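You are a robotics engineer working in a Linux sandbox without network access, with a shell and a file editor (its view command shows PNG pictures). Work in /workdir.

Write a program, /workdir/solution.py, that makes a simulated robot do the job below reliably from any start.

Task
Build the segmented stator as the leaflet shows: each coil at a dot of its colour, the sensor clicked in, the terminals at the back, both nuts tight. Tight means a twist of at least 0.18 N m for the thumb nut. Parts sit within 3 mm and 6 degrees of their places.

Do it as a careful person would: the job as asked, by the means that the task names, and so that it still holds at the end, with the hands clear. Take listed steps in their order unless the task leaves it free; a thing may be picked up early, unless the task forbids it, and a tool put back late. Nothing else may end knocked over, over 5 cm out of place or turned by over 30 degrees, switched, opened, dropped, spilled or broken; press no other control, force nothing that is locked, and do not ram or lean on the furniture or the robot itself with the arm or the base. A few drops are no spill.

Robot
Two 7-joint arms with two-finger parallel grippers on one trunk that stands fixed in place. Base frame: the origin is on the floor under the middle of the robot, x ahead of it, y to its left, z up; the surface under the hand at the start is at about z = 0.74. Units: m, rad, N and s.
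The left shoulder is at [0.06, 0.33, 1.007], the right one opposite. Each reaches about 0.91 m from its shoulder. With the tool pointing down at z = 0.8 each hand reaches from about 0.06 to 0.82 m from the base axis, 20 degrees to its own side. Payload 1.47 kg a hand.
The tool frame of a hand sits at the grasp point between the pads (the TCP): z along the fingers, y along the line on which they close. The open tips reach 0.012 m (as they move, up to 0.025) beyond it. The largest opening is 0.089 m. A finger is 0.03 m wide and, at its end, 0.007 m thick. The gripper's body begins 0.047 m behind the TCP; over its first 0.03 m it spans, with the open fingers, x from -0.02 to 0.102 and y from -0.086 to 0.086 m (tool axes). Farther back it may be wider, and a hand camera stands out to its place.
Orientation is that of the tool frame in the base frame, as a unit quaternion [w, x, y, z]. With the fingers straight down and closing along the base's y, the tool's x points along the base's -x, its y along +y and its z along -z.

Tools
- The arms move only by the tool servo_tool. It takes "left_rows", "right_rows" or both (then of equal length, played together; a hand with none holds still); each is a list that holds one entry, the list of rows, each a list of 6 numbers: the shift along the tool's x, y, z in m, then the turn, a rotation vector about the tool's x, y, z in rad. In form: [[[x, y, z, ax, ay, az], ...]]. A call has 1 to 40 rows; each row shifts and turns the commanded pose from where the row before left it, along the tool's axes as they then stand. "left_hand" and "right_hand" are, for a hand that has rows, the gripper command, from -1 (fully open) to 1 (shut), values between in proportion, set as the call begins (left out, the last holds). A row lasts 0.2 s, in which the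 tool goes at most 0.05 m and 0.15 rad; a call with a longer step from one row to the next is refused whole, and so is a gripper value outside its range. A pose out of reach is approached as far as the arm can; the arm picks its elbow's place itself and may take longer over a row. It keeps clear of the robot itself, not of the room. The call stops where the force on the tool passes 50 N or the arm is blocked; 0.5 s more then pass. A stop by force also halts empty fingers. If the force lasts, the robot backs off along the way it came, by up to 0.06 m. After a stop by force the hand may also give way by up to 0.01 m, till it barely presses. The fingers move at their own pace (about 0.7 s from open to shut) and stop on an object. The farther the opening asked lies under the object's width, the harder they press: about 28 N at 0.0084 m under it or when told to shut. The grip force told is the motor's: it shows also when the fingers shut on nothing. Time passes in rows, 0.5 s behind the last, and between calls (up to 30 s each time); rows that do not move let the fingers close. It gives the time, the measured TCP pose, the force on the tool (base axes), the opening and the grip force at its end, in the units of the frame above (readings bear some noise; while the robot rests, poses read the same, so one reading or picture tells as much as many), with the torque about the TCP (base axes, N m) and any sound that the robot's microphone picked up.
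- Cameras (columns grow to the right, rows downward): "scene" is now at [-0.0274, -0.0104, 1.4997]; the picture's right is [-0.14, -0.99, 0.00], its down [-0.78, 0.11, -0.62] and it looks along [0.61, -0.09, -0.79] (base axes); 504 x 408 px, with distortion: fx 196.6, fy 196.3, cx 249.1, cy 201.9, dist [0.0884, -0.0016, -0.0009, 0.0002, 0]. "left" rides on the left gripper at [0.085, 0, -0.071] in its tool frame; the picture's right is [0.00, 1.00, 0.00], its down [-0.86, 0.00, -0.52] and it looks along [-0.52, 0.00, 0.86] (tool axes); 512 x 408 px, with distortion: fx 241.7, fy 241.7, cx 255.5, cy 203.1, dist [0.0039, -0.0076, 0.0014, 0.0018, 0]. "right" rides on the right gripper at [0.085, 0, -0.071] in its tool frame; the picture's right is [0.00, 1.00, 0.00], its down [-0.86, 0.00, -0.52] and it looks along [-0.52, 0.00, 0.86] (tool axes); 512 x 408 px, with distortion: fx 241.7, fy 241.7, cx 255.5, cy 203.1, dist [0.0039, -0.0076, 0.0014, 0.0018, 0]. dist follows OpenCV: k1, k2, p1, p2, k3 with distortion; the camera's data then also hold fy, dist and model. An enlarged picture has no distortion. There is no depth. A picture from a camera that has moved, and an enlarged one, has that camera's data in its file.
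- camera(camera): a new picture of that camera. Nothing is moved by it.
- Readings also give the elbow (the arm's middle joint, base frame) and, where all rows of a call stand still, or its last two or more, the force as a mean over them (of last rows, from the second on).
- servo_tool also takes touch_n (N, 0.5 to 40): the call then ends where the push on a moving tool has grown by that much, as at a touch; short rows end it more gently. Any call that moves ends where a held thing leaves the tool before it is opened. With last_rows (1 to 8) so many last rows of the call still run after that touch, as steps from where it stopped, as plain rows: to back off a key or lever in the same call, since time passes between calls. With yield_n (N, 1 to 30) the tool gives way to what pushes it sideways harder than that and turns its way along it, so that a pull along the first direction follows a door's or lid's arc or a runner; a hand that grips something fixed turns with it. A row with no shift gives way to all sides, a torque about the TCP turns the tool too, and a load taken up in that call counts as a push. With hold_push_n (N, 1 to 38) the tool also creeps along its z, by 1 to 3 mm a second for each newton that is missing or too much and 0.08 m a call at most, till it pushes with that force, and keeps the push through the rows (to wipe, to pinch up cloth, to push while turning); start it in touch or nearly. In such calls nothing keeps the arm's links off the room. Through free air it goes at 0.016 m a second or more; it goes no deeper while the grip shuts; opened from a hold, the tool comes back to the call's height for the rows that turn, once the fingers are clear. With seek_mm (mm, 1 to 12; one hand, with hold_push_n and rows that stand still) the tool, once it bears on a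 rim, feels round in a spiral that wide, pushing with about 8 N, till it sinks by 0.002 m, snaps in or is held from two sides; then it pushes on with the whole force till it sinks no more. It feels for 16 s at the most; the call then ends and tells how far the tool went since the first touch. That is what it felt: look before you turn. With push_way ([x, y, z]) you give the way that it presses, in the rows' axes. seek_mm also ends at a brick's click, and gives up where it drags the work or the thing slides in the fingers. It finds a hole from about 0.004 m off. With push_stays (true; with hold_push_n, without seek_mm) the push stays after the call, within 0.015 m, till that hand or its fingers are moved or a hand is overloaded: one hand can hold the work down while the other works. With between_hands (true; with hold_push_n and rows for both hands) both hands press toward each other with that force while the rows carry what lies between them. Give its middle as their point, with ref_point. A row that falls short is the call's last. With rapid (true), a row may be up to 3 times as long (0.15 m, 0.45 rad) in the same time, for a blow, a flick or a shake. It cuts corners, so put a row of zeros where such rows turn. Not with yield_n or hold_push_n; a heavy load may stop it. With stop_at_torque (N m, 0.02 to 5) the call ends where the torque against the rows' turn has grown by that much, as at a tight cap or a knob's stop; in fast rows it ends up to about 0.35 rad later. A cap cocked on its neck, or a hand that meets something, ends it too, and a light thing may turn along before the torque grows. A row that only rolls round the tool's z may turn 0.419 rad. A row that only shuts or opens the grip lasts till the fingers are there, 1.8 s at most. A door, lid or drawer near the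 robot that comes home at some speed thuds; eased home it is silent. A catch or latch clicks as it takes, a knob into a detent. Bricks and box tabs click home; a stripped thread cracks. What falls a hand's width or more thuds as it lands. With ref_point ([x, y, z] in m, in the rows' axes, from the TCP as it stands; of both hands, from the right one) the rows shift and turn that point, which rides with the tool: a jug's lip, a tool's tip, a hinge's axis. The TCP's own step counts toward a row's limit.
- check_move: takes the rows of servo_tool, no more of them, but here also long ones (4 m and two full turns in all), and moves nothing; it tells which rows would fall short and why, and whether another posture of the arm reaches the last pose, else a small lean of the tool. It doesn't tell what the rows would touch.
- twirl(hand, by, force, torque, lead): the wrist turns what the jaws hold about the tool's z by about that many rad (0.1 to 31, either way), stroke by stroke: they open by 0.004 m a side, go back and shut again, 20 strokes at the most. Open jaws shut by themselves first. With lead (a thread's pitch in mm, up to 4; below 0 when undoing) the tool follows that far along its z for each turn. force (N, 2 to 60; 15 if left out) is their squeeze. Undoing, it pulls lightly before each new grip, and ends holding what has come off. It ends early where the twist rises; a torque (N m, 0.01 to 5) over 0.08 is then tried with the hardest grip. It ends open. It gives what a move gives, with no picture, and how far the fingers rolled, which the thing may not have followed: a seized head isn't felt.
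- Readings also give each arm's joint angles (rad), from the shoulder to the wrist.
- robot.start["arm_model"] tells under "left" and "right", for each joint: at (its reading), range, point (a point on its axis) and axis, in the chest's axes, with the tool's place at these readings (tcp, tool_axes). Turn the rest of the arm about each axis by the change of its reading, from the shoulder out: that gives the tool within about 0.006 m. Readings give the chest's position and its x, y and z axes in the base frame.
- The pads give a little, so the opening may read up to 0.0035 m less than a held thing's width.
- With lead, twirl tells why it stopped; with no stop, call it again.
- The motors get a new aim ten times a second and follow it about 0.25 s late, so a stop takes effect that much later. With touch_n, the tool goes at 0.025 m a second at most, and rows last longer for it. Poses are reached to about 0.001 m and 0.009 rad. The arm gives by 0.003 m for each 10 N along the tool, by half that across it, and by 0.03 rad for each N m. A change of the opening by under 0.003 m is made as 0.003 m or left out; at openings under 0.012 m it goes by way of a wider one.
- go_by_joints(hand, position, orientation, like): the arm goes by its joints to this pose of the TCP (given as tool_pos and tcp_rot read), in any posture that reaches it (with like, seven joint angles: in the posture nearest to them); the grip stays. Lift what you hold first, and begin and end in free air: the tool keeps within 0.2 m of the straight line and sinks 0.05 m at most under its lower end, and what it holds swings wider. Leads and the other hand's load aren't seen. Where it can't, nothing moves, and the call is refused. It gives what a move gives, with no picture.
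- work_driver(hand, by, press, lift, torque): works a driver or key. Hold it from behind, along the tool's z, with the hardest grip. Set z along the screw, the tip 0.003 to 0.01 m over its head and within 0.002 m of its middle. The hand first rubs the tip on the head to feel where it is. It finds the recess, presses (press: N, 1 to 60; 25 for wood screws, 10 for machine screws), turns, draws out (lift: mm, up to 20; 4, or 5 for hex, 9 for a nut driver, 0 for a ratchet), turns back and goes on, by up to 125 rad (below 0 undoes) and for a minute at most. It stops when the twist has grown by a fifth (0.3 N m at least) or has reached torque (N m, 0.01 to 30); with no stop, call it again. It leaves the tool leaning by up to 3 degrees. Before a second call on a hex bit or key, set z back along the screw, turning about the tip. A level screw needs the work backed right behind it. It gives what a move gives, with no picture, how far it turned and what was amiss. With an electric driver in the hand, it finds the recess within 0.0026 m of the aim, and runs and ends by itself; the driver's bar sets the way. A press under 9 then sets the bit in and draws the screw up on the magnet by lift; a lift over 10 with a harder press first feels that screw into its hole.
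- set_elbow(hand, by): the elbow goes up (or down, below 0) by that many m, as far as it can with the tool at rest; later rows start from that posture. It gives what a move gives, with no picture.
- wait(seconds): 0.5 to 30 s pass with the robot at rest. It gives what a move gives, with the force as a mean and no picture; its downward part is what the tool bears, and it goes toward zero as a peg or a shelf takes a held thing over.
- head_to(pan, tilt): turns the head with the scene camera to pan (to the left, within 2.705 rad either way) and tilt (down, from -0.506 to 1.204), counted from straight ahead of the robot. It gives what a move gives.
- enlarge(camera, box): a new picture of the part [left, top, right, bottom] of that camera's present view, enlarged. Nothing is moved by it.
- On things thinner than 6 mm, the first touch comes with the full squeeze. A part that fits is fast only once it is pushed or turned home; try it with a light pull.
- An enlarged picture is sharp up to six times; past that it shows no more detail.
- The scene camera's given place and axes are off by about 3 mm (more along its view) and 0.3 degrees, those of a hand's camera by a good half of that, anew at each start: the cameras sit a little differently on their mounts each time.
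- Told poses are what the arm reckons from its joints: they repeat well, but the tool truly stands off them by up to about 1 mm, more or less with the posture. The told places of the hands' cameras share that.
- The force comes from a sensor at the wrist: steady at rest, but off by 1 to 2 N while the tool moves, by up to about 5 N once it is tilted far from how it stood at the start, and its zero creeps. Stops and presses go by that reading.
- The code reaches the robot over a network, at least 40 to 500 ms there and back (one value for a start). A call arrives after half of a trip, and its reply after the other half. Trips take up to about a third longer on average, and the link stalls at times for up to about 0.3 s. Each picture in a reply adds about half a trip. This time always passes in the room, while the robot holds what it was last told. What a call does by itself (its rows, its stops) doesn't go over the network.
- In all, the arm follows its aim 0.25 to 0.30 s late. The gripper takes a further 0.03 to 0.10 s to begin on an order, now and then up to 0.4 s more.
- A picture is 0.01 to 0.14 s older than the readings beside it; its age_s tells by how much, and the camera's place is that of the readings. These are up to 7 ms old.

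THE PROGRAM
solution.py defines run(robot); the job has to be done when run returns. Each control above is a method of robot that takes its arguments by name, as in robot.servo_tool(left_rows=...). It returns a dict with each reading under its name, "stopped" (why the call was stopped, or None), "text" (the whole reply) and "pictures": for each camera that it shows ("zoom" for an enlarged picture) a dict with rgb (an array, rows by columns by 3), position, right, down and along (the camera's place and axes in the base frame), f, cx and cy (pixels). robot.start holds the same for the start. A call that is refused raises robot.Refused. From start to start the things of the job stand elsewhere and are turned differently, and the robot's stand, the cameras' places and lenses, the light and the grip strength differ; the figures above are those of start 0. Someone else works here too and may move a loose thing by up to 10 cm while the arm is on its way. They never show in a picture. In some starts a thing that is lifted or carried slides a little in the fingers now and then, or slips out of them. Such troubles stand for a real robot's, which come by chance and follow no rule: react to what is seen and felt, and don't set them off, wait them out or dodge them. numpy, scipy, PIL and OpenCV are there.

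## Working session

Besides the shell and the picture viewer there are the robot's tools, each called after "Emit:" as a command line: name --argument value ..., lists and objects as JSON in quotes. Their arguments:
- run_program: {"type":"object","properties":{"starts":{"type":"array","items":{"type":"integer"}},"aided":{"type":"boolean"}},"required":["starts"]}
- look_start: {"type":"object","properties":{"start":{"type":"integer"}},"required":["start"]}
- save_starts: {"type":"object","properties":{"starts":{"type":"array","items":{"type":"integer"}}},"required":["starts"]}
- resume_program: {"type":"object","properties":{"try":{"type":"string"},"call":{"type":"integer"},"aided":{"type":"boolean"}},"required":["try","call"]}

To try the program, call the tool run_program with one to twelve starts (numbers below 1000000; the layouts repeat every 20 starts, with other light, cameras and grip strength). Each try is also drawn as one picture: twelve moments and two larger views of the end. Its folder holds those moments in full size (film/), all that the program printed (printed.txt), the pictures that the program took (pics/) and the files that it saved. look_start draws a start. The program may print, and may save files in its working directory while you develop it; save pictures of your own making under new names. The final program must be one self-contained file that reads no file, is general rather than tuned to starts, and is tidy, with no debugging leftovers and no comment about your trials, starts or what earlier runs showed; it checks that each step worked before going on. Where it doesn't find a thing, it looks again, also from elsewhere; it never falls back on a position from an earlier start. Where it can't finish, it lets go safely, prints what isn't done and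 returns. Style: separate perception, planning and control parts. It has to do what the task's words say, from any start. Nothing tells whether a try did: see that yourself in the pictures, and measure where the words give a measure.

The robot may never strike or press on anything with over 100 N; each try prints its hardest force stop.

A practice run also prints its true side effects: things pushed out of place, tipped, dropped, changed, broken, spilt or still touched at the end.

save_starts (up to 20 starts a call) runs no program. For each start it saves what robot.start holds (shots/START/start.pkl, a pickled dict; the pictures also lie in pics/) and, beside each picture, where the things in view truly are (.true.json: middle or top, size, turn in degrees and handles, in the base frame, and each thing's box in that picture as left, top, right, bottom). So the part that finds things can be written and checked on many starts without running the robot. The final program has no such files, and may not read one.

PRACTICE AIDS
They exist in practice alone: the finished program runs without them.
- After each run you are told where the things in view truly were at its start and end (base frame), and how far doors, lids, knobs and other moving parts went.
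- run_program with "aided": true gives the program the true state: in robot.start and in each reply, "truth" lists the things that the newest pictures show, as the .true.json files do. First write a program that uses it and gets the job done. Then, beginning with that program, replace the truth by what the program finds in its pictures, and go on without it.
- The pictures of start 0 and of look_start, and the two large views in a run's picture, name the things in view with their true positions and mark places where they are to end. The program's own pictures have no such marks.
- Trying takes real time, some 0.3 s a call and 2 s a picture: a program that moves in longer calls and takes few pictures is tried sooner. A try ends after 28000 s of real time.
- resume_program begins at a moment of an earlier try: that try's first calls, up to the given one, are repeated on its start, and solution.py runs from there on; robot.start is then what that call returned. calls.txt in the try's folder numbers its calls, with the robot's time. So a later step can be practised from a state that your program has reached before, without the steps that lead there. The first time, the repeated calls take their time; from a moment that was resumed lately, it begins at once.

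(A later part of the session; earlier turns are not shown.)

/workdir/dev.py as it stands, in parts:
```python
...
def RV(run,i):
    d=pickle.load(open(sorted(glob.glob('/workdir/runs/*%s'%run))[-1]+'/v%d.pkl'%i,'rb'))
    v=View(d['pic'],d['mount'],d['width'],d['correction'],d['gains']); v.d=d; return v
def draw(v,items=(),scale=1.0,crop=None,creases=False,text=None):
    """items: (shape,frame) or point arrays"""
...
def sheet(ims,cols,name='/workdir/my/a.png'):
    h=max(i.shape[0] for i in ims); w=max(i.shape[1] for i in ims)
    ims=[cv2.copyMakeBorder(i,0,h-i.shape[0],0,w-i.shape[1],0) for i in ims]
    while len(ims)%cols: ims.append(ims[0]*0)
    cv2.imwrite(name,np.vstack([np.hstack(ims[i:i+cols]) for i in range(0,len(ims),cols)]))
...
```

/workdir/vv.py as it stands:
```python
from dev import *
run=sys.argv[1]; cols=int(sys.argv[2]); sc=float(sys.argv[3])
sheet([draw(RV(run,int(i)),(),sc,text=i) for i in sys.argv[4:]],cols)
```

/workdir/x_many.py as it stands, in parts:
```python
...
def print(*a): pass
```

```bash
cd /workdir; sed -n 250,570p src/h_job.py; cat devtail.py x_many.py hs.sh
```

```text
    def grip(self, thing, plan):
        arm, kind, grasp = self.arm, thing.kind, plan.grasp
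        tool = thing.frame @ grasp.tool
        self.go_to(self.cruising(tool, plan.opening), plan.opening)
        before, top = tool @ shift(z=-10 * MM), max(self.bench.table_z + 0.066, thing.points[:, 2].max() + 0.008)
        arm.go(raised(before, max(5 * MM, top - hand_bottom(before, plan.opening))))
        left = arm.feel(tool, 4, [before] if tool[2, 2] > -0.98 else [])
        thing.tries += 1
        self.bench.misses.append(tool)
        if left > grasp.spare:
            raise Trouble(f"the fingers met something {left / MM:.0f} mm over their place at the {kind.name}")
        arm.set_fingers(0)
        log("grip", kind.name, arm.name, grasp.cost, plan.cost, "left", left / MM, "width", arm.width / MM, arm.read("wrist_force"), arm.read("joint angles"))
        if not -4.5 * MM < arm.width - grasp.width < 2.5 * MM:
            width = arm.width
            arm.set_fingers(plan.opening)
            raise Trouble(f"the fingers closed to {width / MM:.0f} mm at the {kind.name}")
        in_tool = inv(arm.pose) @ thing.frame
        in_tool[1, 3] = inv(grasp.tool)[1, 3]
        arm.held = Held(kind, in_tool, grasp.width)
        self.bench.misses.pop()
        self.bench.take(thing)
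        self.rise()

    def pick(self, kind, seat):
        """Takes a loose thing of a kind, or one in its way, and gives the seat that it can be brought to in this grasp."""
        inspected = None
        for _ in range(5):
            thing, plan = self.choose(kind, seat())
            if inspected == (thing, plan.arm):
                self.grip(thing, plan)
                return plan.seat
            self.use(plan.arm)
            self.inspect(thing, plan)
            inspected = (thing, plan.arm)
        raise Trouble(f"neither hand settles on a {kind.name}")

    def placing(self, seat):
        """The best pose for the held thing in a seat, and the height over it to let go at."""
        arm = self.arm
        roll = arm.read("joint angles")[6]
        ways = [(cost + 0.2 * abs(arm.kinematics.solve(frame @ inv(arm.held.in_tool))[6] - roll), height, frame)
                for frame, height, cost in self.planner.placings(arm.name, arm.held, seat, leeway=0.03)]
        if not ways:
            raise Trouble(f"the {arm.held.kind.name} can't be put in place as it is held")
        _, height, frame = min(ways, key=lambda way: way[0])
        return frame, height

    def sight(self, final):
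        """Measures how the thing sits in the hand, and gives the shift of the housing as seen from here."""
        arm, bench, held = self.arm, self.bench, self.arm.held
        points = carry(arm.pose @ held.in_tool, held.kind.shape.points)
        view = arm.look(np.vstack([points, dot_places(bench.housing)]) if final else points, 0.008)
        fit = locate_held(view, held.kind, view.tool @ held.in_tool)
        log("held", fit.support, ((inv(view.tool) @ fit.frame)[:3, 3] - held.in_tool[:3, 3]) / MM, turn_of(inv(view.tool) @ fit.frame @ inv(held.in_tool)) / DEG, arm.width / MM, arm.read("joint angles"))
        if fit.support > 0.35:
            held.in_tool = inv(view.tool) @ fit.frame
        elif final:
            raise Trouble(f"the {held.kind.name} is not seen between the fingers")
        pixels = dot_pixels(view, bench.housing, bench.dots) if final else {}
        if len(pixels) < 3:
            return np.eye(4)
        seen, _, misfit = fit_housing([(view, pixels)], bench.housing, [0.6 * MM, 0.6 * MM, 0.3 * MM, 0.004])
        log("dots", len(pixels), (seen - bench.housing)[:3, 3] / MM, (yaw_of(seen) - yaw_of(bench.housing)) / DEG, misfit / MM)
        return seen @ inv(bench.housing) if misfit < 0.5 * MM else np.eye(4)

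    def put(self, seat):
        """Lowers the held thing into a seat, a little aside where it catches, and gives its pose there."""
        arm, held = self.arm, self.arm.held
        frame, height = self.placing(seat)
        seat, left = replace(seat, frames=[frame]), np.inf
        self.carry_over(frame @ inv(held.in_tool))
        for nudges in NUDGES:
            arm.go(raised(frame @ inv(held.in_tool), seat.entry + 8 * MM + held.sag))
            offset = self.sight(seat.final)
            height = self.placing(seat)[1]
            for nudge in nudges:
                tool = offset @ frame @ shift(*nudge) @ inv(held.in_tool)
                arm.go(raised(tool, seat.entry + 4 * MM))
                last, left = left, arm.feel(raised(tool, height or -MM), 5)
                log("put", np.array(nudge) / MM, "height", height / MM, "left", left / MM, arm.read("wrist_force"), (arm.pose - tool)[:2, 3] / MM)
                if left < 3 * MM or (left < seat.proud and abs(left - last) < 2 * MM):
                    return frame
        raise Trouble(f"the {held.kind.name} stops {left / MM:.0f} mm short of its place")

    def let_go(self):
        arm = self.arm
        if arm.held:
            arm.set_fingers(arm.held.width + RELEASE)
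            arm.held = None

    def lay_down(self, seat):
        """Puts the held thing on the bench."""
        kind = self.arm.held.kind
        frame = self.put(seat)
        self.let_go()
        self.bench.things.append(Thing(kind, frame, 1.0))

    def free_the_hand(self):
        """After a trouble: notes where a thing has left the fingers, or puts it on a bare place."""
        arm = self.arm
        if arm.held and not arm.grips:
            self.lost_at, arm.held = carry(arm.pose, arm.held.in_tool[:3, 3]), None
        self.rise()
        if arm.held:
            seat = self.planner.place_aside(arm.name, arm.held)
            if seat is None:
                raise Trouble(f"there is no place to put the {arm.held.kind.name} down")
            self.lay_down(seat)

    def bring(self, kind, seat):
        """Makes the next move that gets a thing of a kind nearer to its seat, and gives its pose once it is there."""
        self.free_the_hand()
        if self.bench.missing(kind):
            self.find(kind)
        for thing in self.bench.loose(kind):
            frame = None if thing.tries else seat().holding(thing)
            if frame is not None:
                self.bench.forget(thing)
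                return frame
        target = self.pick(kind, seat)
        return self.put(target) if target.final else self.lay_down(target)

    def install(self, kind, seat, finish):
        """Brings a thing of a kind to a seat, by way of the bench if need be, and starts afresh after a trouble.

        `seat` gives the seat as the arm at work reckons it, and `finish` lets
        go of the thing there and makes sure of it.
        """
        troubles = []
        for arm in self.arms.values():
            arm.kinematics.barred.clear()
        for _ in range(MOVES):
            try:
                frame = self.bring(kind, seat)
                if frame is not None:
                    self.lost_at = frame[:3, 3]
                    finish(frame)
                    self.bench.seated.append((kind, inv(self.bench.housing) @ frame))
                    return
            except Trouble as trouble:
                log("TROUBLE", trouble)
                troubles.append(str(trouble))
                if troubles[-4:] == [str(trouble)] * 4 and "left the fingers" not in str(trouble):
                    break
                print(f"Trying again: {trouble}.")
        raise Trouble(f"the {kind.name} could not be fitted ({', '.join(dict.fromkeys(troubles))})")

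    def press(self, point, force):
        """Presses down on a point with the shut fingers, and gives how far over it they ended."""
        arm = self.arm
        points = self.bench.obstacles()
        points = points[points[:, 2] > point[2] + MM]
        tool = next((tool for tool in self.planner.downright(arm.name, point, arm.aim, 0) if clearance(tool, 0, points) > 2 * MM), None)
        if tool is None:
            raise Trouble(f"the {arm.name} hand has no room to press")
        above = raised(tool, 18 * MM)
        arm.go(raised(arm.aim, max(0, above[2, 3] - arm.aim[2, 3]) + 5 * MM))
        if norm(turn_of(inv(arm.aim) @ tool)) > 0.1 or apart(arm.aim, tool) > 0.02:
            self.go_to(self.cruising(tool, 0), 0)
        arm.go(above, width=0, rest=2)
        beyond = force * GIVE
        left = arm.feel(raised(tool, -beyond), force) - beyond
        log("press", left / MM, arm.read("wrist_force"), self.link.heard)
        return left

    def look_at_seated(self, kind, frame):
        """How a thing that was just let go sits, as seen from over it."""
        self.rise()
        view = self.arm.look(carry(frame, kind.shape.points), 0.01)
        fit = refine([view], kind.shape, kind.paint, frame, [2 * MM] * 3 + [0.03] * 3)
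        log("seated", kind.name, fit.support, inv(frame) @ fit.frame)
        return sighted([view], kind, fit)

    def unseat(self, kind, frame, why):
        """Notes a thing that does not sit right as loose, to be taken again."""
        self.bench.things.append(Thing(kind, frame, 0.6, tries=1))
        raise Trouble(f"the {kind.name} {why}")

    # ----- the leaflet's steps

    def seat(self, in_housing, yaws=(0.0,), **heights):
        return lambda: Seat([self.bench.housing @ in_housing @ spin(z=yaw) for yaw in yaws], **heights)

    def fit_coil(self, slot):
        kind = COILS[self.bench.dots[slot]]

        def finish(frame):
            self.let_go()
            for force in (6, 15):
                left = self.press(carry(frame, COIL_HALF * UP), force)
                if abs(left) < 1.5 * MM:
                    return
                if left < 0:
                    raise Trouble(f"the {kind.name} is not felt in its slot")
            self.unseat(kind, raised(frame, left), f"stands {left / MM:.0f} mm too high")

        in_housing = spin(z=SLOT_ANGLES[slot]) @ shift(COIL_RADIUS, 0, SLOT_FLOOR + COIL_HALF)
        self.install(kind, self.seat(in_housing, entry=2 * COIL_HALF, drop=11 * MM), finish)

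    def fit_sensor(self):
        def finish(frame):
            self.let_go()
            self.link.heard.clear()
            for force in (28, 36):
                left = self.press(carry(frame, SENSOR_HALF * UP), force)
                if left < -3 * MM:
                    raise Trouble("the sensor is not felt in its socket")
                if left < 1.5 * MM and any("snap" in sound or "click" in sound for sound in self.link.heard):
                    return
            if left > 0.7 * MM:
                self.unseat(SENSOR, raised(frame, left), "does not click in")

        in_housing = level(SOCKET + SENSOR_HALF * UP)
        self.install(SENSOR, self.seat(in_housing, all_round(30 * DEG), entry=SENSOR_TIP - SENSOR_HALF, drop=6 * MM, proud=8 * MM), finish)

    def fit_ring(self, colour):
        kind = RINGS[colour]

        def finish(frame):
            self.let_go()
            seen = self.look_at_seated(kind, frame)
            off = inv(frame) @ seen.frame
            if seen.support < 0.35:
                raise Trouble(f"the {kind.name} is not seen on the studs")
            if norm(off[:3, 3]) > 3 * MM or norm(turn_of(off)) > 3 * DEG:
                self.unseat(kind, seen.frame, "does not lie right on the studs")

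        top = RING_TOPS[colour]
        yaws = [0.0] if colour in TERMINALS else [0.0, np.pi]
        self.install(kind, self.seat(shift(z=top), yaws, entry=STUD_TOP - top + RING_THICKNESS[colour], drop=3 * MM), finish)

    def nut_height(self, frame):
        """The height of a nut over the housing's rim, seen from where the hand stands."""
        fit = locate_on_stud(self.arm.look(carry(frame, NUT.shape.points), 0.025), frame)
        log("nut", (fit.frame[2, 3] - self.bench.housing[2, 3]) / MM, fit.support)
        if fit.support < 0.5:
            raise Trouble("the thumb nut is not seen on its stud")
        return fit.frame[2, 3] - self.bench.housing[2, 3]

    def reach_round_nut(self, frame):
        """Brings the fingers round a nut on its stud, unless they are there."""
        arm, opening = self.arm, 2 * NUT_RADIUS + 12 * MM
        tool = next(self.planner.downright(arm.name, carry(frame, -3 * MM * UP), arm.aim, opening), None)
        if tool is None:
            raise Trouble(f"the {arm.name} hand can't reach the thumb nut")
        if not arm.held and norm((arm.pose - tool)[:3, 3]) > 5 * MM:
            self.go_to(self.cruising(tool, opening), opening)
            if arm.feel(tool, 4) > 3 * MM:
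                raise Trouble("the fingers don't get round the thumb nut")

    def start_nut(self, side):
        """Runs a nut down until it nearly bears; tightened alone, it would tip the rings."""
        def finish(frame):
            self.reach_round_nut(frame)
            height = THREAD_START
            for _ in range(6):
                stuck = self.arm.twirl(min(20, 2 * np.pi * (height - SNUG) / THREAD_PITCH), TIGHT)
                height = self.nut_height(raised(frame, height - THREAD_START))
                if height < SNUG + (1.0 if stuck else 0.4) * MM:
                    self.nuts[side] = (self.arm.name, raised(frame, height - THREAD_START))
                    return
            self.unseat(NUT, raised(frame, height - THREAD_START), "does not run down its stud")

        self.install(NUT, self.seat(shift(0, side * STUD_RADIUS, THREAD_START), all_round(30 * DEG), entry=5 * MM, drop=0), finish)

    def tighten_nut(self, side):
        name, frame = self.nuts[side]
        self.use(name)
        self.reach_round_nut(frame)
        if not any(self.arm.twirl(12, TIGHT) for _ in range(3)):
            raise Trouble("the thumb nut does not get tight")
        if self.nut_height(frame) > SNUG + 1.0 * MM:
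            raise Trouble("the thumb nut is tight before it bears on the grey ring")

    def steps(self):
        """The leaflet's steps in their order, each with its name."""
        for colour in COILS:
            for slot in [slot for slot, dot in enumerate(self.bench.dots) if dot == colour]:
                yield f"{colour} coil in slot {slot + 1}", partial(self.fit_coil, slot)
        yield "sensor", self.fit_sensor
        for colour in RINGS:
            yield f"{colour} ring", partial(self.fit_ring, colour)
        yield "left thumb nut", partial(self.start_nut, 1)
        yield "right thumb nut", partial(self.start_nut, -1)
        yield "tightening the right nut", partial(self.tighten_nut, -1)
        yield "tightening the left nut", partial(self.tighten_nut, 1)
        yield "checking the right nut", partial(self.tighten_nut, -1)

    def stand_back(self):
        """Puts down what is still held and takes the hand away."""
        for step in (self.free_the_hand, self.free_the_hand, lambda: self.go_to(PARKS[self.arm.name])):
            try:
                step()
            except Trouble as trouble:
                print(f"While standing back: {trouble}.")


def run(robot):
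    builder = Builder(robot)
    to_do = {"the whole stator": None}
    try:
        builder.prepare()
        to_do = dict(builder.steps())
        for name in list(to_do):
            log("STEP", name, builder)
            to_do[name]()
            del to_do[name]
    except Trouble as trouble:
        print(f"Stopped: {trouble}.")
    builder.stand_back()
    print(f"Not done: {', '.join(to_do)}." if to_do else "The stator is built.")


# ---- DEV ONLY
ALL_KINDS = [*RINGS.values(), *COILS.values(), SENSOR, NUT]
import pickle as _pickle, os as _os, time as _time
_LOG=open('log.txt','a') if '/runs/' in _os.getcwd() else None
_STATE={'clock':0,'views':0,'calls':0}
def _fmt(x):
    if isinstance(x,np.ndarray) and x.shape==(4,4): return '<%s y%.1f t%.1f>'%((x[:3,3]*1000).round(1).tolist(),yaw_of(x)/DEG,tilt_of(x)/DEG)
    if isinstance(x,np.ndarray): return str(x.astype(float).round(4 if x.size==3 and np.abs(x).max()<1 and x[-1]>0.7 else 2).tolist())
    if isinstance(x,(float,np.floating)): return '%.4f'%x if 0.7<x<0.9 else '%.2f'%x
    return str(x)
def log(*a):
    if a[0]=='TROUBLE' and _LOG: save_state(_STATE['b'],'t%d'%_STATE['calls'],False)
    if a[0]=='STEP':
        _STATE['b']=a[2]
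        if _LOG: save_state(a[2],a[1].replace(' ','_'))
        return
    line='[%.0f c%d v%d] '%(_STATE['clock'],_STATE['calls'],_STATE['views']-1)+' '.join(_fmt(x) for x in a)
    if _LOG: _LOG.write(line+'\n'); _LOG.flush()
    else: print(line)
_call=Link.call
def _logged_call(self,control,**kw):
    try: r=_call(self,control,**kw)
    finally: _STATE['calls']+=1
    _STATE['clock']=r.get('clock',_STATE['clock'])
    if control=='enlarge': _STATE['pic']=r['pictures']['zoom']
    if _LOG:
        with open('texts.txt','a') as f: f.write('== c%d %s %s\n%s\n'%(_STATE['calls'],control,{k:(v if 'rows' not in k else len(v[0])) for k,v in kw.items()},r['text']))
    return r
Link.call=_logged_call
_look=Arm.look
def _logged_look(self,*a,**kw):
    v=_look(self,*a,**kw)
    if _LOG:
        h=self.held
        _pickle.dump(dict(pic=_STATE['pic'],mount=self.mount,width=self.width,correction=self.correction,gains=self.gains,arm=self.name,housing=self.housing,held=h and (h.kind.name,h.in_tool,h.width)),open('v%d.pkl'%_STATE['views'],'wb'))
    _STATE['views']+=1
    return v
Arm.look=_logged_look
def save_state(b,name,say=True):
    be=b.bench
    _pickle.dump(dict(calls=_STATE['calls'],arm=b.arm.name,arms={n:dict(correction=a.correction,gains=a.gains,housing=a.housing,aim=a.aim,mount=a.mount,lens={k:v for k,v in a.lens.items()},kin=dict(a.kinematics.__dict__,solved={})) for n,a in b.arms.items()},
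        housing=be.housing,dots=be.dots,seated=[(k.name,f) for k,f in be.seated],things=[(t.kind.name,t.frame,t.support) for t in be.things],vacated=[(t.kind.name,t.frame,t.support) for t in be.vacated],post=be.post,misses=be.misses,nuts=b.nuts,bare=be.bare),open('state_%s.pkl'%name,'wb'))
    if say: log('STATE',name)
def load_state(robot,path):
    d=_pickle.load(open(path,'rb')); K={k.name:k for k in ALL_KINDS}
    b=Builder.__new__(Builder); b.link=Link(robot); b.arms={}
    for n,x in d['arms'].items():
        a=Arm.__new__(Arm); a.link=b.link; a.name=n; a.held=None; k=Kinematics.__new__(Kinematics); k.solved={}; k.barred=[]; k.__dict__.update(x.pop('kin')); k.other_shoulder=k.shoulder*(1,-1,1); a.kinematics=k; a.__dict__.update(x); b.arms[n]=a
    be=b.bench=Bench(); be.housing=d['housing']; be.dots=d['dots']; be.seated=[(K[n],f) for n,f in d['seated']]; be.things=[Thing(K[n],be.settled(K[n],f),s) for n,f,s in d["things"]]; be.post=d['post']; be.misses=d.get('misses',[]); be.vacated=[Thing(K[n],f,s) for n,f,s in d.get('vacated',[])]; be.bare=d['bare']
    b.planner=Planner(be,{n:a.kinematics for n,a in b.arms.items()}); b.arm=b.arms[d['arm']]; b.lost_at=None; b.nuts=d.get('nuts',{}); _STATE['calls']=d['calls']
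    return b
_rng=np.random.default_rng(int(_time.time()))
class Enough(Exception): pass
_put=Builder.put; _left=[0]
def _put_drop(self,seat):
    arm=self.arm; held=arm.held
    if not seat.final: return _put(self,seat)
    frame,_=self.placing(seat)
    if _left[0]==0:
        _put(self,seat); raise Enough()
    _left[0]-=1
    self.rise()
    way=self.planner.route(arm.name,arm.aim,frame@inv(held.in_tool),held); st=0.02 if held.kind.round else 0.048
    k=0 if _rng.random()<0.3 else int(_rng.integers(0,max(2,int(len(way)*0.7))))
    way[k]=way[k]@spin(*(_rng.normal(size=3)*0.07))
    arm.go(*way[:k+1],step=st)
    log('DROP',held.kind.name,k,len(way),arm.pose@held.in_tool)
    arm.move(*way[k+1:k+3] if k else [raised(arm.aim,0.005)],step=st,width=held.width+0.008,rest=1)
    arm.set_fingers(0)
    return _put(self,seat)
Builder.put=_put_drop
MOVES=40
_find=Builder.find
def _find_once(self,kind):
    try: _find(self,kind)
    except Trouble as t:
        if 'was found' not in str(t): raise
        log('FAILED lost',kind.name); raise Enough()
Builder.find=_find_once
def run(robot):
    b=Builder(robot); failed=[]
    b.prepare()
    steps=dict(b.steps())
    for n,count in TESTS:
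        log('STEP',n,b); _left[0]=count
        try: steps[n]()
        except Enough: log('DONE',n)
        except Trouble as t:
            log('FAILED',n,count-_left[0],t); failed.append(n)
        try: b.free_the_hand()
        except Trouble as t: log('FAILED aside',t)
    b.stand_back(); _print('failed:',failed)
_print=print
def print(*a): pass
#!/bin/bash
for r in /workdir/runs/$1_*; do echo == $r; grep -E "DROP|found|TROUBLE|FAILED|DONE|grip" $r/log.txt | sed -E 's/thumb nut/nut/; s/ left \S+ width.*//; s/(found.*> [0-9.]{4}).*/\1/; s/^\[[0-9]+ /[/; s/(\.[0-9])[0-9]+/\1/g; s/([0-9])\.[0-9](,|\]|>| t)/\1\2/g' | grep -v "has left the fingers$" | cut -c1-110; done
```

```bash
cd /workdir; cp -r src src_029; grep -n "c7[67][0-9]" runs/029_start118/log.txt | cut -c1-200; awk '/^== c77[2-5] /{p=1} /^== c776 /{p=0} p' runs/029_start118/texts.txt | grep -vE "^(left|chest|head pan|right_(elbow|joint))" | cut -c1-260
```

```text
269:[1554 c762 v215] grip yellow ring right 0.00 0.00 left -0.58 width 20.40 [-0.3, 1.2, -0.6] [-0.05, 0.39, -0.04, 2.13, 0.02, 0.61, -0.76]
270:[1559 c766 v216] held 0.94 [-0.24, -0.44, 0.03] [0.25, -0.27, 0.07] 20.40 [0.18, 0.12, 0.1, 2.14, -0.02, 0.88, -0.23]
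271:[1559 c766 v216] dots 9 [-0.07, -0.05, 0.0] -0.01 0.04
272:[1562 c768 v216] put [0.0, 0.0] height 0.00 left 12.19 [-1.6, 1.1, -2.4] [-0.2, 0.04]
273:[1565 c770 v216] put [0.0, 0.0] height 0.00 left 27.69 [-0.4, 0.9, -1.9] [0.6, -0.46]
274:[1567 c772 v216] put [0.8, 0.0] height 0.00 left 26.19 [-2.5, 1.4, -0.6] [-0.9, 0.14]
275:[1571 c774 v216] put [-0.8, 0.0] height 0.00 left 0.09 [-3.3, 2.1, -1.1] [0.3, -0.06]
276:[1571 c774 v216] DONE yellow ring
277:[1576 c778 v217] held 0.93 [-0.14, -0.04, -0.22] [0.57, -0.19, -0.03] 20.40 [-0.03, 0.25, -0.09, 2.23, 0.03, 0.65, -0.14]
== c772 servo_tool {'right_rows': 8, 'touch_n': np.float64(5.000359165517748)}
clock: 1567.2
right_tool_pos: [0.5193, -0.1994, 0.8644]
right_tcp_rot: [0.007, 0.965, 0.261, 0.003]
right_wrist_force: [-2.5, 1.4, -0.6]
right_ft_torque: [-0.24, 0.01, -0.07]
right_width: 0.0204
right_finger_force: 28.0
right joints allow a turn about the tool's z of: [3.316, -2.793]
stopped in row 4 (right hand): the force on the tool changed by as much as was asked; the commanded pose now lies on the row's line, as far along as the tool got
== c773 servo_tool {'right_rows': 1}
clock: 1568.2
right_tool_pos: [0.5196, -0.1999, 0.8694]
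right_tcp_rot: [0.004, 0.967, 0.255, 0.005]
right_wrist_force: [-0.5, 0.8, -2.5]
right_ft_torque: [-0.17, -0.09, -0.02]
right_width: 0.0204
right_finger_force: 27.9
right joints allow a turn about the tool's z of: [3.316, -2.793]
== c774 servo_tool {'right_rows': 8, 'touch_n': np.float64(5.000359165517748)}
clock: 1570.6
right_tool_pos: [0.5189, -0.1996, 0.8383]
right_tcp_rot: [0.003, 0.966, 0.258, 0.003]
right_wrist_force: [-3.3, 2.1, -1.1]
right_ft_torque: [-0.13, -0.04, 0.11]
right_width: 0.0204
right_finger_force: 28.5
right joints allow a turn about the tool's z of: [3.316, -2.967]
== c775 servo_tool {'right_rows': 3}
clock: 1572.0
right_tool_pos: [0.52, -0.2002, 0.8893]
right_tcp_rot: [0.004, 0.967, 0.255, 0.005]
right_wrist_force: [-0.7, 0.8, -2.6]
right_ft_torque: [-0.17, -0.12, -0.01]
right_width: 0.0204
right_finger_force: 27.9
right joints allow a turn about the tool's z of: [3.316, -2.793]
```

```bash
cd /workdir; cat off.py t8.py t13.py t12.py dev.py | head -120; grep -n "force stop\|hardest" -r runs/02[5-9]*/printed.txt | head
```

```text
from dev import *
class FakeRobot:
    start=pickle.load(open('/workdir/shots/0/start.pkl','rb'))
    class Refused(Exception): pass
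def ST(run,name):
    return load_state(FakeRobot,sorted(glob.glob('/workdir/runs/*%s'%run))[-1]+'/state_%s.pkl'%name)
from off import *
def pl(b,kind,seat):
    t=time.time()
    try:
        th,p=b.choose(kind,seat); print(th.kind.name,fmt(th.frame),p.arm,round(p.grasp.cost,1),round(p.cost,1),p.seat.final,fmt(p.seat.frames[0]),len(p.seat.frames),'tool tilt',round(180-tilt_of(th.frame@p.grasp.tool)/DEG),round(time.time()-t,1),'s')
    except Trouble as e: print(e,time.time()-t)
def coil_seat(b,slot): return b.seat(spin(z=SLOT_ANGLES[slot]) @ shift(COIL_RADIUS, 0, SLOT_FLOOR + COIL_HALF), entry=2 * COIL_HALF, drop=11 * MM)()
if __name__=='__main__':
    b=ST('021_start100','yellow_coil_in_slot_1'); pl(b,COILS['yellow'],coil_seat(b,0))
    b=ST('021_start110','yellow_coil_in_slot_12'); be=b.bench; k=COILS['yellow']
    be.loose(k)[0].frame=pose((0.5318,0.059,0.7559),Rotation.from_matrix([[-0.0272,0.585,0.8106],[-0.048,0.8092,-0.5856],[-0.9985,-0.0549,0.0061]]).as_matrix())
    pl(b,k,coil_seat(b,11))
    b=ST('021_start117','red_ring'); be=b.bench; k=RINGS['red']
    vs=[RV('021_start117',i) for i in (73,74,75,76)]
    t=time.time(); x=find_leaning_ring(vs,k,np.array([0.57,-0.12,be.table_z]),0.17,80*DEG); print(show(x),time.time()-t)
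    be.take(be.loose(k)[0]); be.things.append(x)
    top=RING_TOPS['red']; pl(b,k,b.seat(shift(z=top), [0.], entry=STUD_TOP - top + 5*MM, drop=3 * MM)())
    sheet([draw(v,[(x.kind.shape,x.frame)],2.0,crop=330) for v in vs],4)
from t8 import *
def nut_seat(b,side=-1): return b.seat(shift(0,side*STUD_RADIUS,THREAD_START), all_round(30*DEG), entry=5*MM, drop=0)()
def dbgn(run,st,frame):
    b=ST(run,st); P=b.planner; be=b.bench
    print('housing',fmt(be.housing),[ (t.kind.name,fmt(t.frame)) for t in be.things])
    th=Thing(NUT,frame,0.9); th.frame=upright_first(NUT,th.frame); be.things=[t for t in be.things if t.kind is not NUT]+[th]
    picks=P.picks(th); print(len(picks),'picks')
    spots=P.free_spots(NUT,th); print([(s*1000).round().tolist() for s in spots])
    import collections
    print(collections.Counter((round(g.cost,1),round(180-tilt_of(th.frame@g.tool)/DEG)) for g,o,c in picks))
    for ri,rest in enumerate(NUT.rests):
        for sp in spots[:3]:
            p=P.direct(th,bench_seat(NUT,rest,sp),['left','right'],picks)
            print(ri,(sp*1000).round(),p and (p.arm,round(p.grasp.cost,1),round(p.cost,1)))
    pl(b,NUT,nut_seat(b))
    return b,th
if __name__=='__main__':
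    dbgn('026_start305','t494',pose((0.3341,0.013,0.745),(np.pi,0,0)))
    dbgn('026_start310','t599',pose((0.403,-0.2978,0.745),(np.pi,0,0)))
from dev import *
import re
def call(run,c):
    T=open(glob.glob('/workdir/runs/%s/texts.txt'%run)[0]).read()
    return re.search(r'== c%d .*?(?=\n== c|\Z)'%c,T,re.S).group(0)
def tool_at(run,c,arm):
    t=call(run,c); g=lambda k: np.array(json.loads(re.search(arm+'_'+k+r': (.*)',t).group(1)))
    return pose(g('tool_pos'),Rotation.from_quat(np.roll(g('tcp_rot'),-1)).as_matrix()),float(g('width')),g('wrist_force'),g('ft_torque'),t
if __name__=='__main__':
  for run,c in (('024_start102',205),('024_start102',464),('024_start102',482),('024_start111',176),('024_start111',184),('024_start111',192)):
    f,w,F,T,t=tool_at(run,c,'left'); cs=hand_shape(round(w,4)).corners; p=carry(f,cs); i=np.argsort(p[:,2])
    print(run,c,t.splitlines()[0][:100]); print('  ',[l for l in t.splitlines() if 'stop' in l.lower()])
    print('  tcp',(f[:3,3]*1000).round(1),'z',f[:3,2].round(2),'x',f[:3,0].round(2),'F',F,'T',T)
    print('  low',[((cs[j]*1000).round().tolist(),round((p[j,2]-0.74)*1000,1)) for j in i[:3]],'cam',round((p[-8:,2].min()-0.74)*1000,1),'up in tool',f[2,:3].round(3))
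import glob,pickle,time,json,sys
exec(''.join(open(f).read() for f in sorted(glob.glob('/workdir/src/*.py'))+['/workdir/devtail.py']))
np.set_printoptions(precision=4, suppress=True, linewidth=170)
_s=pickle.load(open('/workdir/shots/0/start.pkl','rb'))
MOUNT0=inv(pose(_s['right_tool_pos'],DOWN[:3,:3]))@camera_pose(_s['pictures']['right'])
eR=np.load('/workdir/my/eR.npy'); eL=np.load('/workdir/my/eL.npy')
CR=pose(eR[5:8],eR[8:11]); CL=pose(eL[5:8],eL[8:11]); H0=level(eR[:3],eR[3])
KINDS={k.name:k for k in ALL_KINDS}
def V(p,c=np.eye(4),w=0.0888,g=1.0):
    if isinstance(p,str): p=pickle.load(open('/workdir/runs/'+p+'.pkl','rb'))
    return View(p,MOUNT0,w,c,g)
def RV(run,i):
    d=pickle.load(open(sorted(glob.glob('/workdir/runs/*%s'%run))[-1]+'/v%d.pkl'%i,'rb'))
    v=View(d['pic'],d['mount'],d['width'],d['correction'],d['gains']); v.d=d; return v
def draw(v,items=(),scale=1.0,crop=None,creases=False,text=None):
    """items: (shape,frame) or point arrays"""
    im=cv2.resize(np.clip(v.rgb[...,::-1],0,255).astype(np.uint8),None,fx=scale,fy=scale,interpolation=cv2.INTER_CUBIC)
    allp=[]
    for it in items:
        px=outline(v,it[0],it[1],creases)[1] if isinstance(it,tuple) else v.project(np.atleast_2d(it))
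        for u in px: cv2.circle(im,tuple(np.round(((u+0.5)*scale-0.5)*16).astype(int).tolist()),8,(0,255,0),-1,cv2.LINE_AA,4)
        allp.append(px)
    if crop:
        c=((np.vstack(allp).min(0)+np.vstack(allp).max(0))/2+0.5)*scale if len(allp) and len(np.vstack(allp)) else np.array(im.shape[1::-1])/2
        im=cv2.getRectSubPix(im,(crop,crop),tuple(np.round(c).tolist()))
    if text is not None: cv2.putText(im,str(text),(4,16),0,0.55,(255,0,255),2)
    return im
def sheet(ims,cols,name='/workdir/my/a.png'):
    h=max(i.shape[0] for i in ims); w=max(i.shape[1] for i in ims)
    ims=[cv2.copyMakeBorder(i,0,h-i.shape[0],0,w-i.shape[1],0) for i in ims]
    while len(ims)%cols: ims.append(ims[0]*0)
    cv2.imwrite(name,np.vstack([np.hstack(ims[i:i+cols]) for i in range(0,len(ims),cols)]))
def show(f): return _fmt(f.frame), round(float(f.support),2)
fmt=_fmt
```

```bash
cd /workdir; grep -n "^stopped" runs/029_start118/texts.txt | sed -E 's/^[0-9]+://; s/row [0-9]+/row N/' | cut -c1-140 | sort | uniq -c | sort -rn; cat runs/029_start118/printed.txt | tail -5; ls runs/029_start118 | grep -v pkl
```

```text
     13 stopped in row N (right hand): the force on the tool changed by as much as was asked; the commanded pose now lies on the row's line, as far 
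      2 stopped in row N (left hand): the force on the tool changed by as much as was asked; the commanded pose now lies on the row's line, as far a
      1 stopped in row N (right hand): the force on the tool passed its limit at 50 N (the readings are from after the stop); the commanded pose is 
failed: []
calls.txt
film
film.png
log.txt
pics
printed.txt
solution.py
texts.txt
```

```bash
cd /workdir; n=$(grep -n "passed its limit" runs/029_start118/texts.txt | cut -d: -f1); sed -n "$((n-75)),$((n+3))p" runs/029_start118/texts.txt | grep -vE "^(left|chest|head pan|right_(elbow|joint)|right joints)" | cut -c1-260
```

```text
== c846 servo_tool {'right_rows': 2}
clock: 1701.5
right_tool_pos: [0.3741, -0.6624, 0.7945]
right_tcp_rot: [0.003, 1.0, 0.007, 0.003]
right_wrist_force: [0.6, 1.8, -2.0]
right_ft_torque: [-0.33, 0.09, -0.02]
right_width: 0.0204
right_finger_force: 27.6
== c847 enlarge {'camera': 'right', 'box': [4, 92, 318, 343]}
1.61 times; it has an f, cx and cy of its own
== c848 servo_tool {'right_rows': 1}
clock: 1702.9
right_tool_pos: [0.3749, -0.6628, 0.7789]
right_tcp_rot: [0.001, 1.0, 0.008, 0.002]
right_wrist_force: [0.2, 1.2, -0.4]
right_ft_torque: [-0.2, 0.06, -0.02]
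right_width: 0.0204
right_finger_force: 27.3
== c849 servo_tool {'right_rows': 3, 'touch_n': np.float64(5.000244214876757)}
clock: 1704.8
right_tool_pos: [0.3752, -0.6634, 0.7719]
right_tcp_rot: [-0.004, 1.0, 0.007, 0.006]
right_wrist_force: [0.3, 2.0, 5.0]
right_ft_torque: [-0.25, 0.02, -0.05]
right_width: 0.0
right_finger_force: 22.8
stops so far: 1, the hardest at 50 N
stopped in row 3 (right hand): the force on the tool passed its limit at 50 N (the readings are from after the stop); the commanded pose is now the measured one
== c850 servo_tool {'right_rows': 5}
clock: 1706.6
```

```bash
cd /workdir; grep -E "c8[2-9][0-9] " runs/029_start118/log.txt | cut -c1-220; ls runs/029_start118/pics | tail -5
```

```text
[1663 c828 v229] check blue ring <[598.6, -559.9, 754.9] y105.2 t7.8> [0.87]
[1663 c828 v229] found red ring <[403.9, -544.1, 759.7] y-46.6 t0.6> 0.8945
[1673 c833 v231] seen red ring <[404.4, -543.9, 759.0] y-46.6 t0.4> 0.91 [0.45, 0.15, -0.73]
[1684 c837 v231] grip red ring right 0.00 0.00 left -0.49 width 20.40 [0.2, 1.5, -0.4] [-0.5, 0.24, -0.12, 2.37, 0.05, 0.54, -0.89]
[1690 c841 v232] held 0.94 [-0.43, -0.5, 0.21] [0.3927, 0.0001, 0.8892] 20.40 [0.02, 0.19, 0.3, 2.06, -0.07, 0.9, -0.69]
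[1690 c841 v232] dots 9 [-0.02, 0.17, 0.12] -0.03 0.05
[1694 c843 v232] put [0.0, 0.0] height 0.00 left -0.60 [-0.2, 1.6, -2.1] [-0.66, -0.12]
[1694 c843 v232] DONE red ring
[1702 c847 v233] held 0.92 [-0.09, 0.03, 0.02] [0.11, 0.05, 0.02] 20.40 [-0.58, 0.25, -0.23, 2.3, 0.1, 0.6, -0.9]
[1705 c849 v233] FAILED aside the red ring has left the fingers
896_zoom.png
904_zoom.json
904_zoom.png
911_zoom.json
911_zoom.png
```

```bash
cd /workdir; python vv.py 029_start118 3 0.9 233 234 235
```

```text
Traceback (most recent call last):
  File "/workdir/vv.py", line 3, in <module>
    sheet([draw(RV(run,int(i)),(),sc,text=i) for i in sys.argv[4:]],cols)
                ~~^^^^^^^^^^^^
  File "/workdir/dev.py", line 13, in RV
    d=pickle.load(open(sorted(glob.glob('/workdir/runs/*%s'%run))[-1]+'/v%d.pkl'%i,'rb'))
                  ~~~~^^^^^^^^^^^^^^^^^^^^^^^^^^^^^^^^^^^^^^^^^^^^^^^^^^^^^^^^^^^^^^^^^^
FileNotFoundError: [Errno 2] No such file or directory: '/workdir/runs/029_start118/v234.pkl'
```

View /workdir/my/a.png

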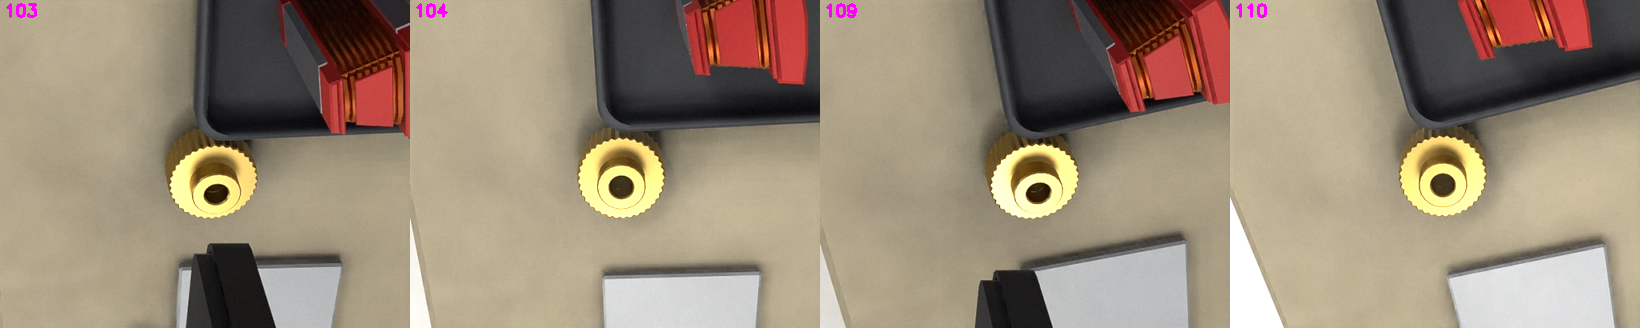

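```bash
cd /workdir; python - <<'E'
from dev import *
im=draw(RV('029_start118',233),(),1.3)
f=sorted(glob.glob('runs/029_start118/film/*'))[-1]; print(f)
g=cv2.imread(f); print(g.shape)
sheet([im,cv2.resize(g,None,fx=im.shape[0]/g.shape[0],fy=im.shape[0]/g.shape[0])],2)
E
```

```text
runs/029_start118/film/11_1711s.png
(400, 640, 3)
```

View /workdir/my/a.png

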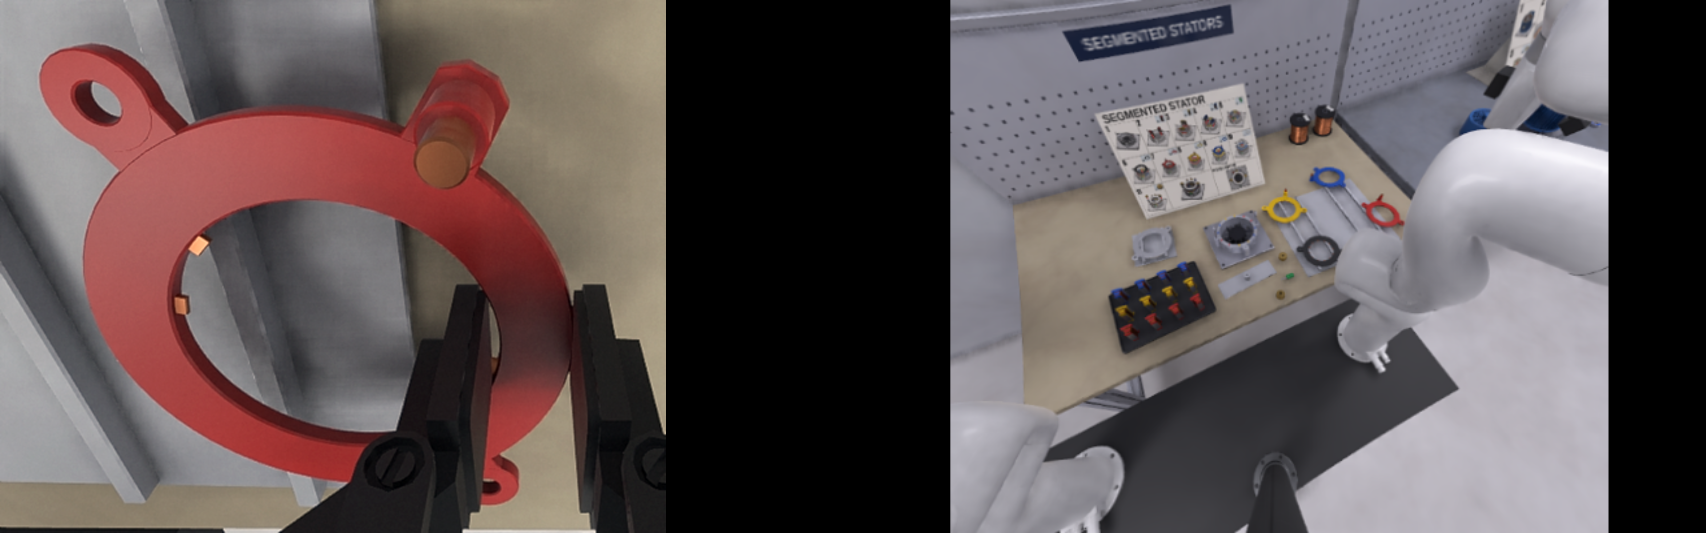

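```bash
cd /workdir; ./hs.sh 029 | awk '/start115/{p=1} /start118/{p=0} p' | grep -n -i -B1 -A12 "DROP sensor" | tail -45; ls runs/029_start115/state_*
```

```text
44-[c589 v178] grip sensor left 1.0 1.4
45:[c591 v178] DROP sensor 14 29 <[249, -59, 796] y-160 t47>
46-[c611 v186] found sensor <[282, -43, 747] y21 t91> 0.9
47-[c620 v188] grip sensor left 1.0 1.4
48:[c622 v188] DROP sensor 15 36 <[337, -78, 794] y-96 t58>
49-[c642 v196] found sensor <[354, -19, 749] y84 t80> 0.9
50-[c650 v200] found red coil <[297, 51, 770] y-2 t0> 0.8
51-[c659 v202] grip sensor left 1.0 1.4
52:[c661 v202] DROP sensor 0 26 <[353, -16, 817] y82 t88>
53-[c681 v210] found sensor <[352, -7, 751] y45 t179> 0.9
54-[c690 v212] grip yellow coil left 0.0 0.0
55-[c707 v215] grip nut left 9.3 11.7
56-[c721 v218] TROUBLE the nut is no longer where it was seen
57-[c729 v220] grip blue coil left 0.0 0.0
58-[c746 v223] grip red coil left 0.0 0.0
59-[c764 v226] grip blue coil left 0.0 0.0
60-[c772 v227] TROUBLE no hand has room to take the sensor
61-[c789 v235] found sensor <[352, -7, 751] y37 t179> 0.8
62-[c789 v235] TROUBLE no hand has room to take the sensor
63-[c805 v243] found sensor <[352, -7, 751] y82 t179> 0.9
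64-[c805 v243] TROUBLE no hand has room to take the sensor
runs/029_start115/state_black_ring.pkl
runs/029_start115/state_grey_ring.pkl
runs/029_start115/state_left_thumb_nut.pkl
runs/029_start115/state_red_ring.pkl
runs/029_start115/state_right_thumb_nut.pkl
runs/029_start115/state_sensor.pkl
runs/029_start115/state_t1041.pkl
runs/029_start115/state_t1064.pkl
runs/029_start115/state_t109.pkl
runs/029_start115/state_t136.pkl
runs/029_start115/state_t141.pkl
runs/029_start115/state_t179.pkl
runs/029_start115/state_t259.pkl
runs/029_start115/state_t311.pkl
runs/029_start115/state_t366.pkl
runs/029_start115/state_t403.pkl
runs/029_start115/state_t443.pkl
runs/029_start115/state_t470.pkl
runs/029_start115/state_t498.pkl
runs/029_start115/state_t593.pkl
runs/029_start115/state_t624.pkl
runs/029_start115/state_t663.pkl
runs/029_start115/state_t70.pkl
runs/029_start115/state_t721.pkl
runs/029_start115/state_t772.pkl
runs/029_start115/state_t789.pkl
runs/029_start115/state_t805.pkl
runs/029_start115/state_t821.pkl
runs/029_start115/state_t834.pkl
runs/029_start115/state_t856.pkl
runs/029_start115/state_t901.pkl
runs/029_start115/state_t925.pkl
runs/029_start115/state_t971.pkl
runs/029_start115/state_t993.pkl
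runs/029_start115/state_yellow_ring.pkl
```

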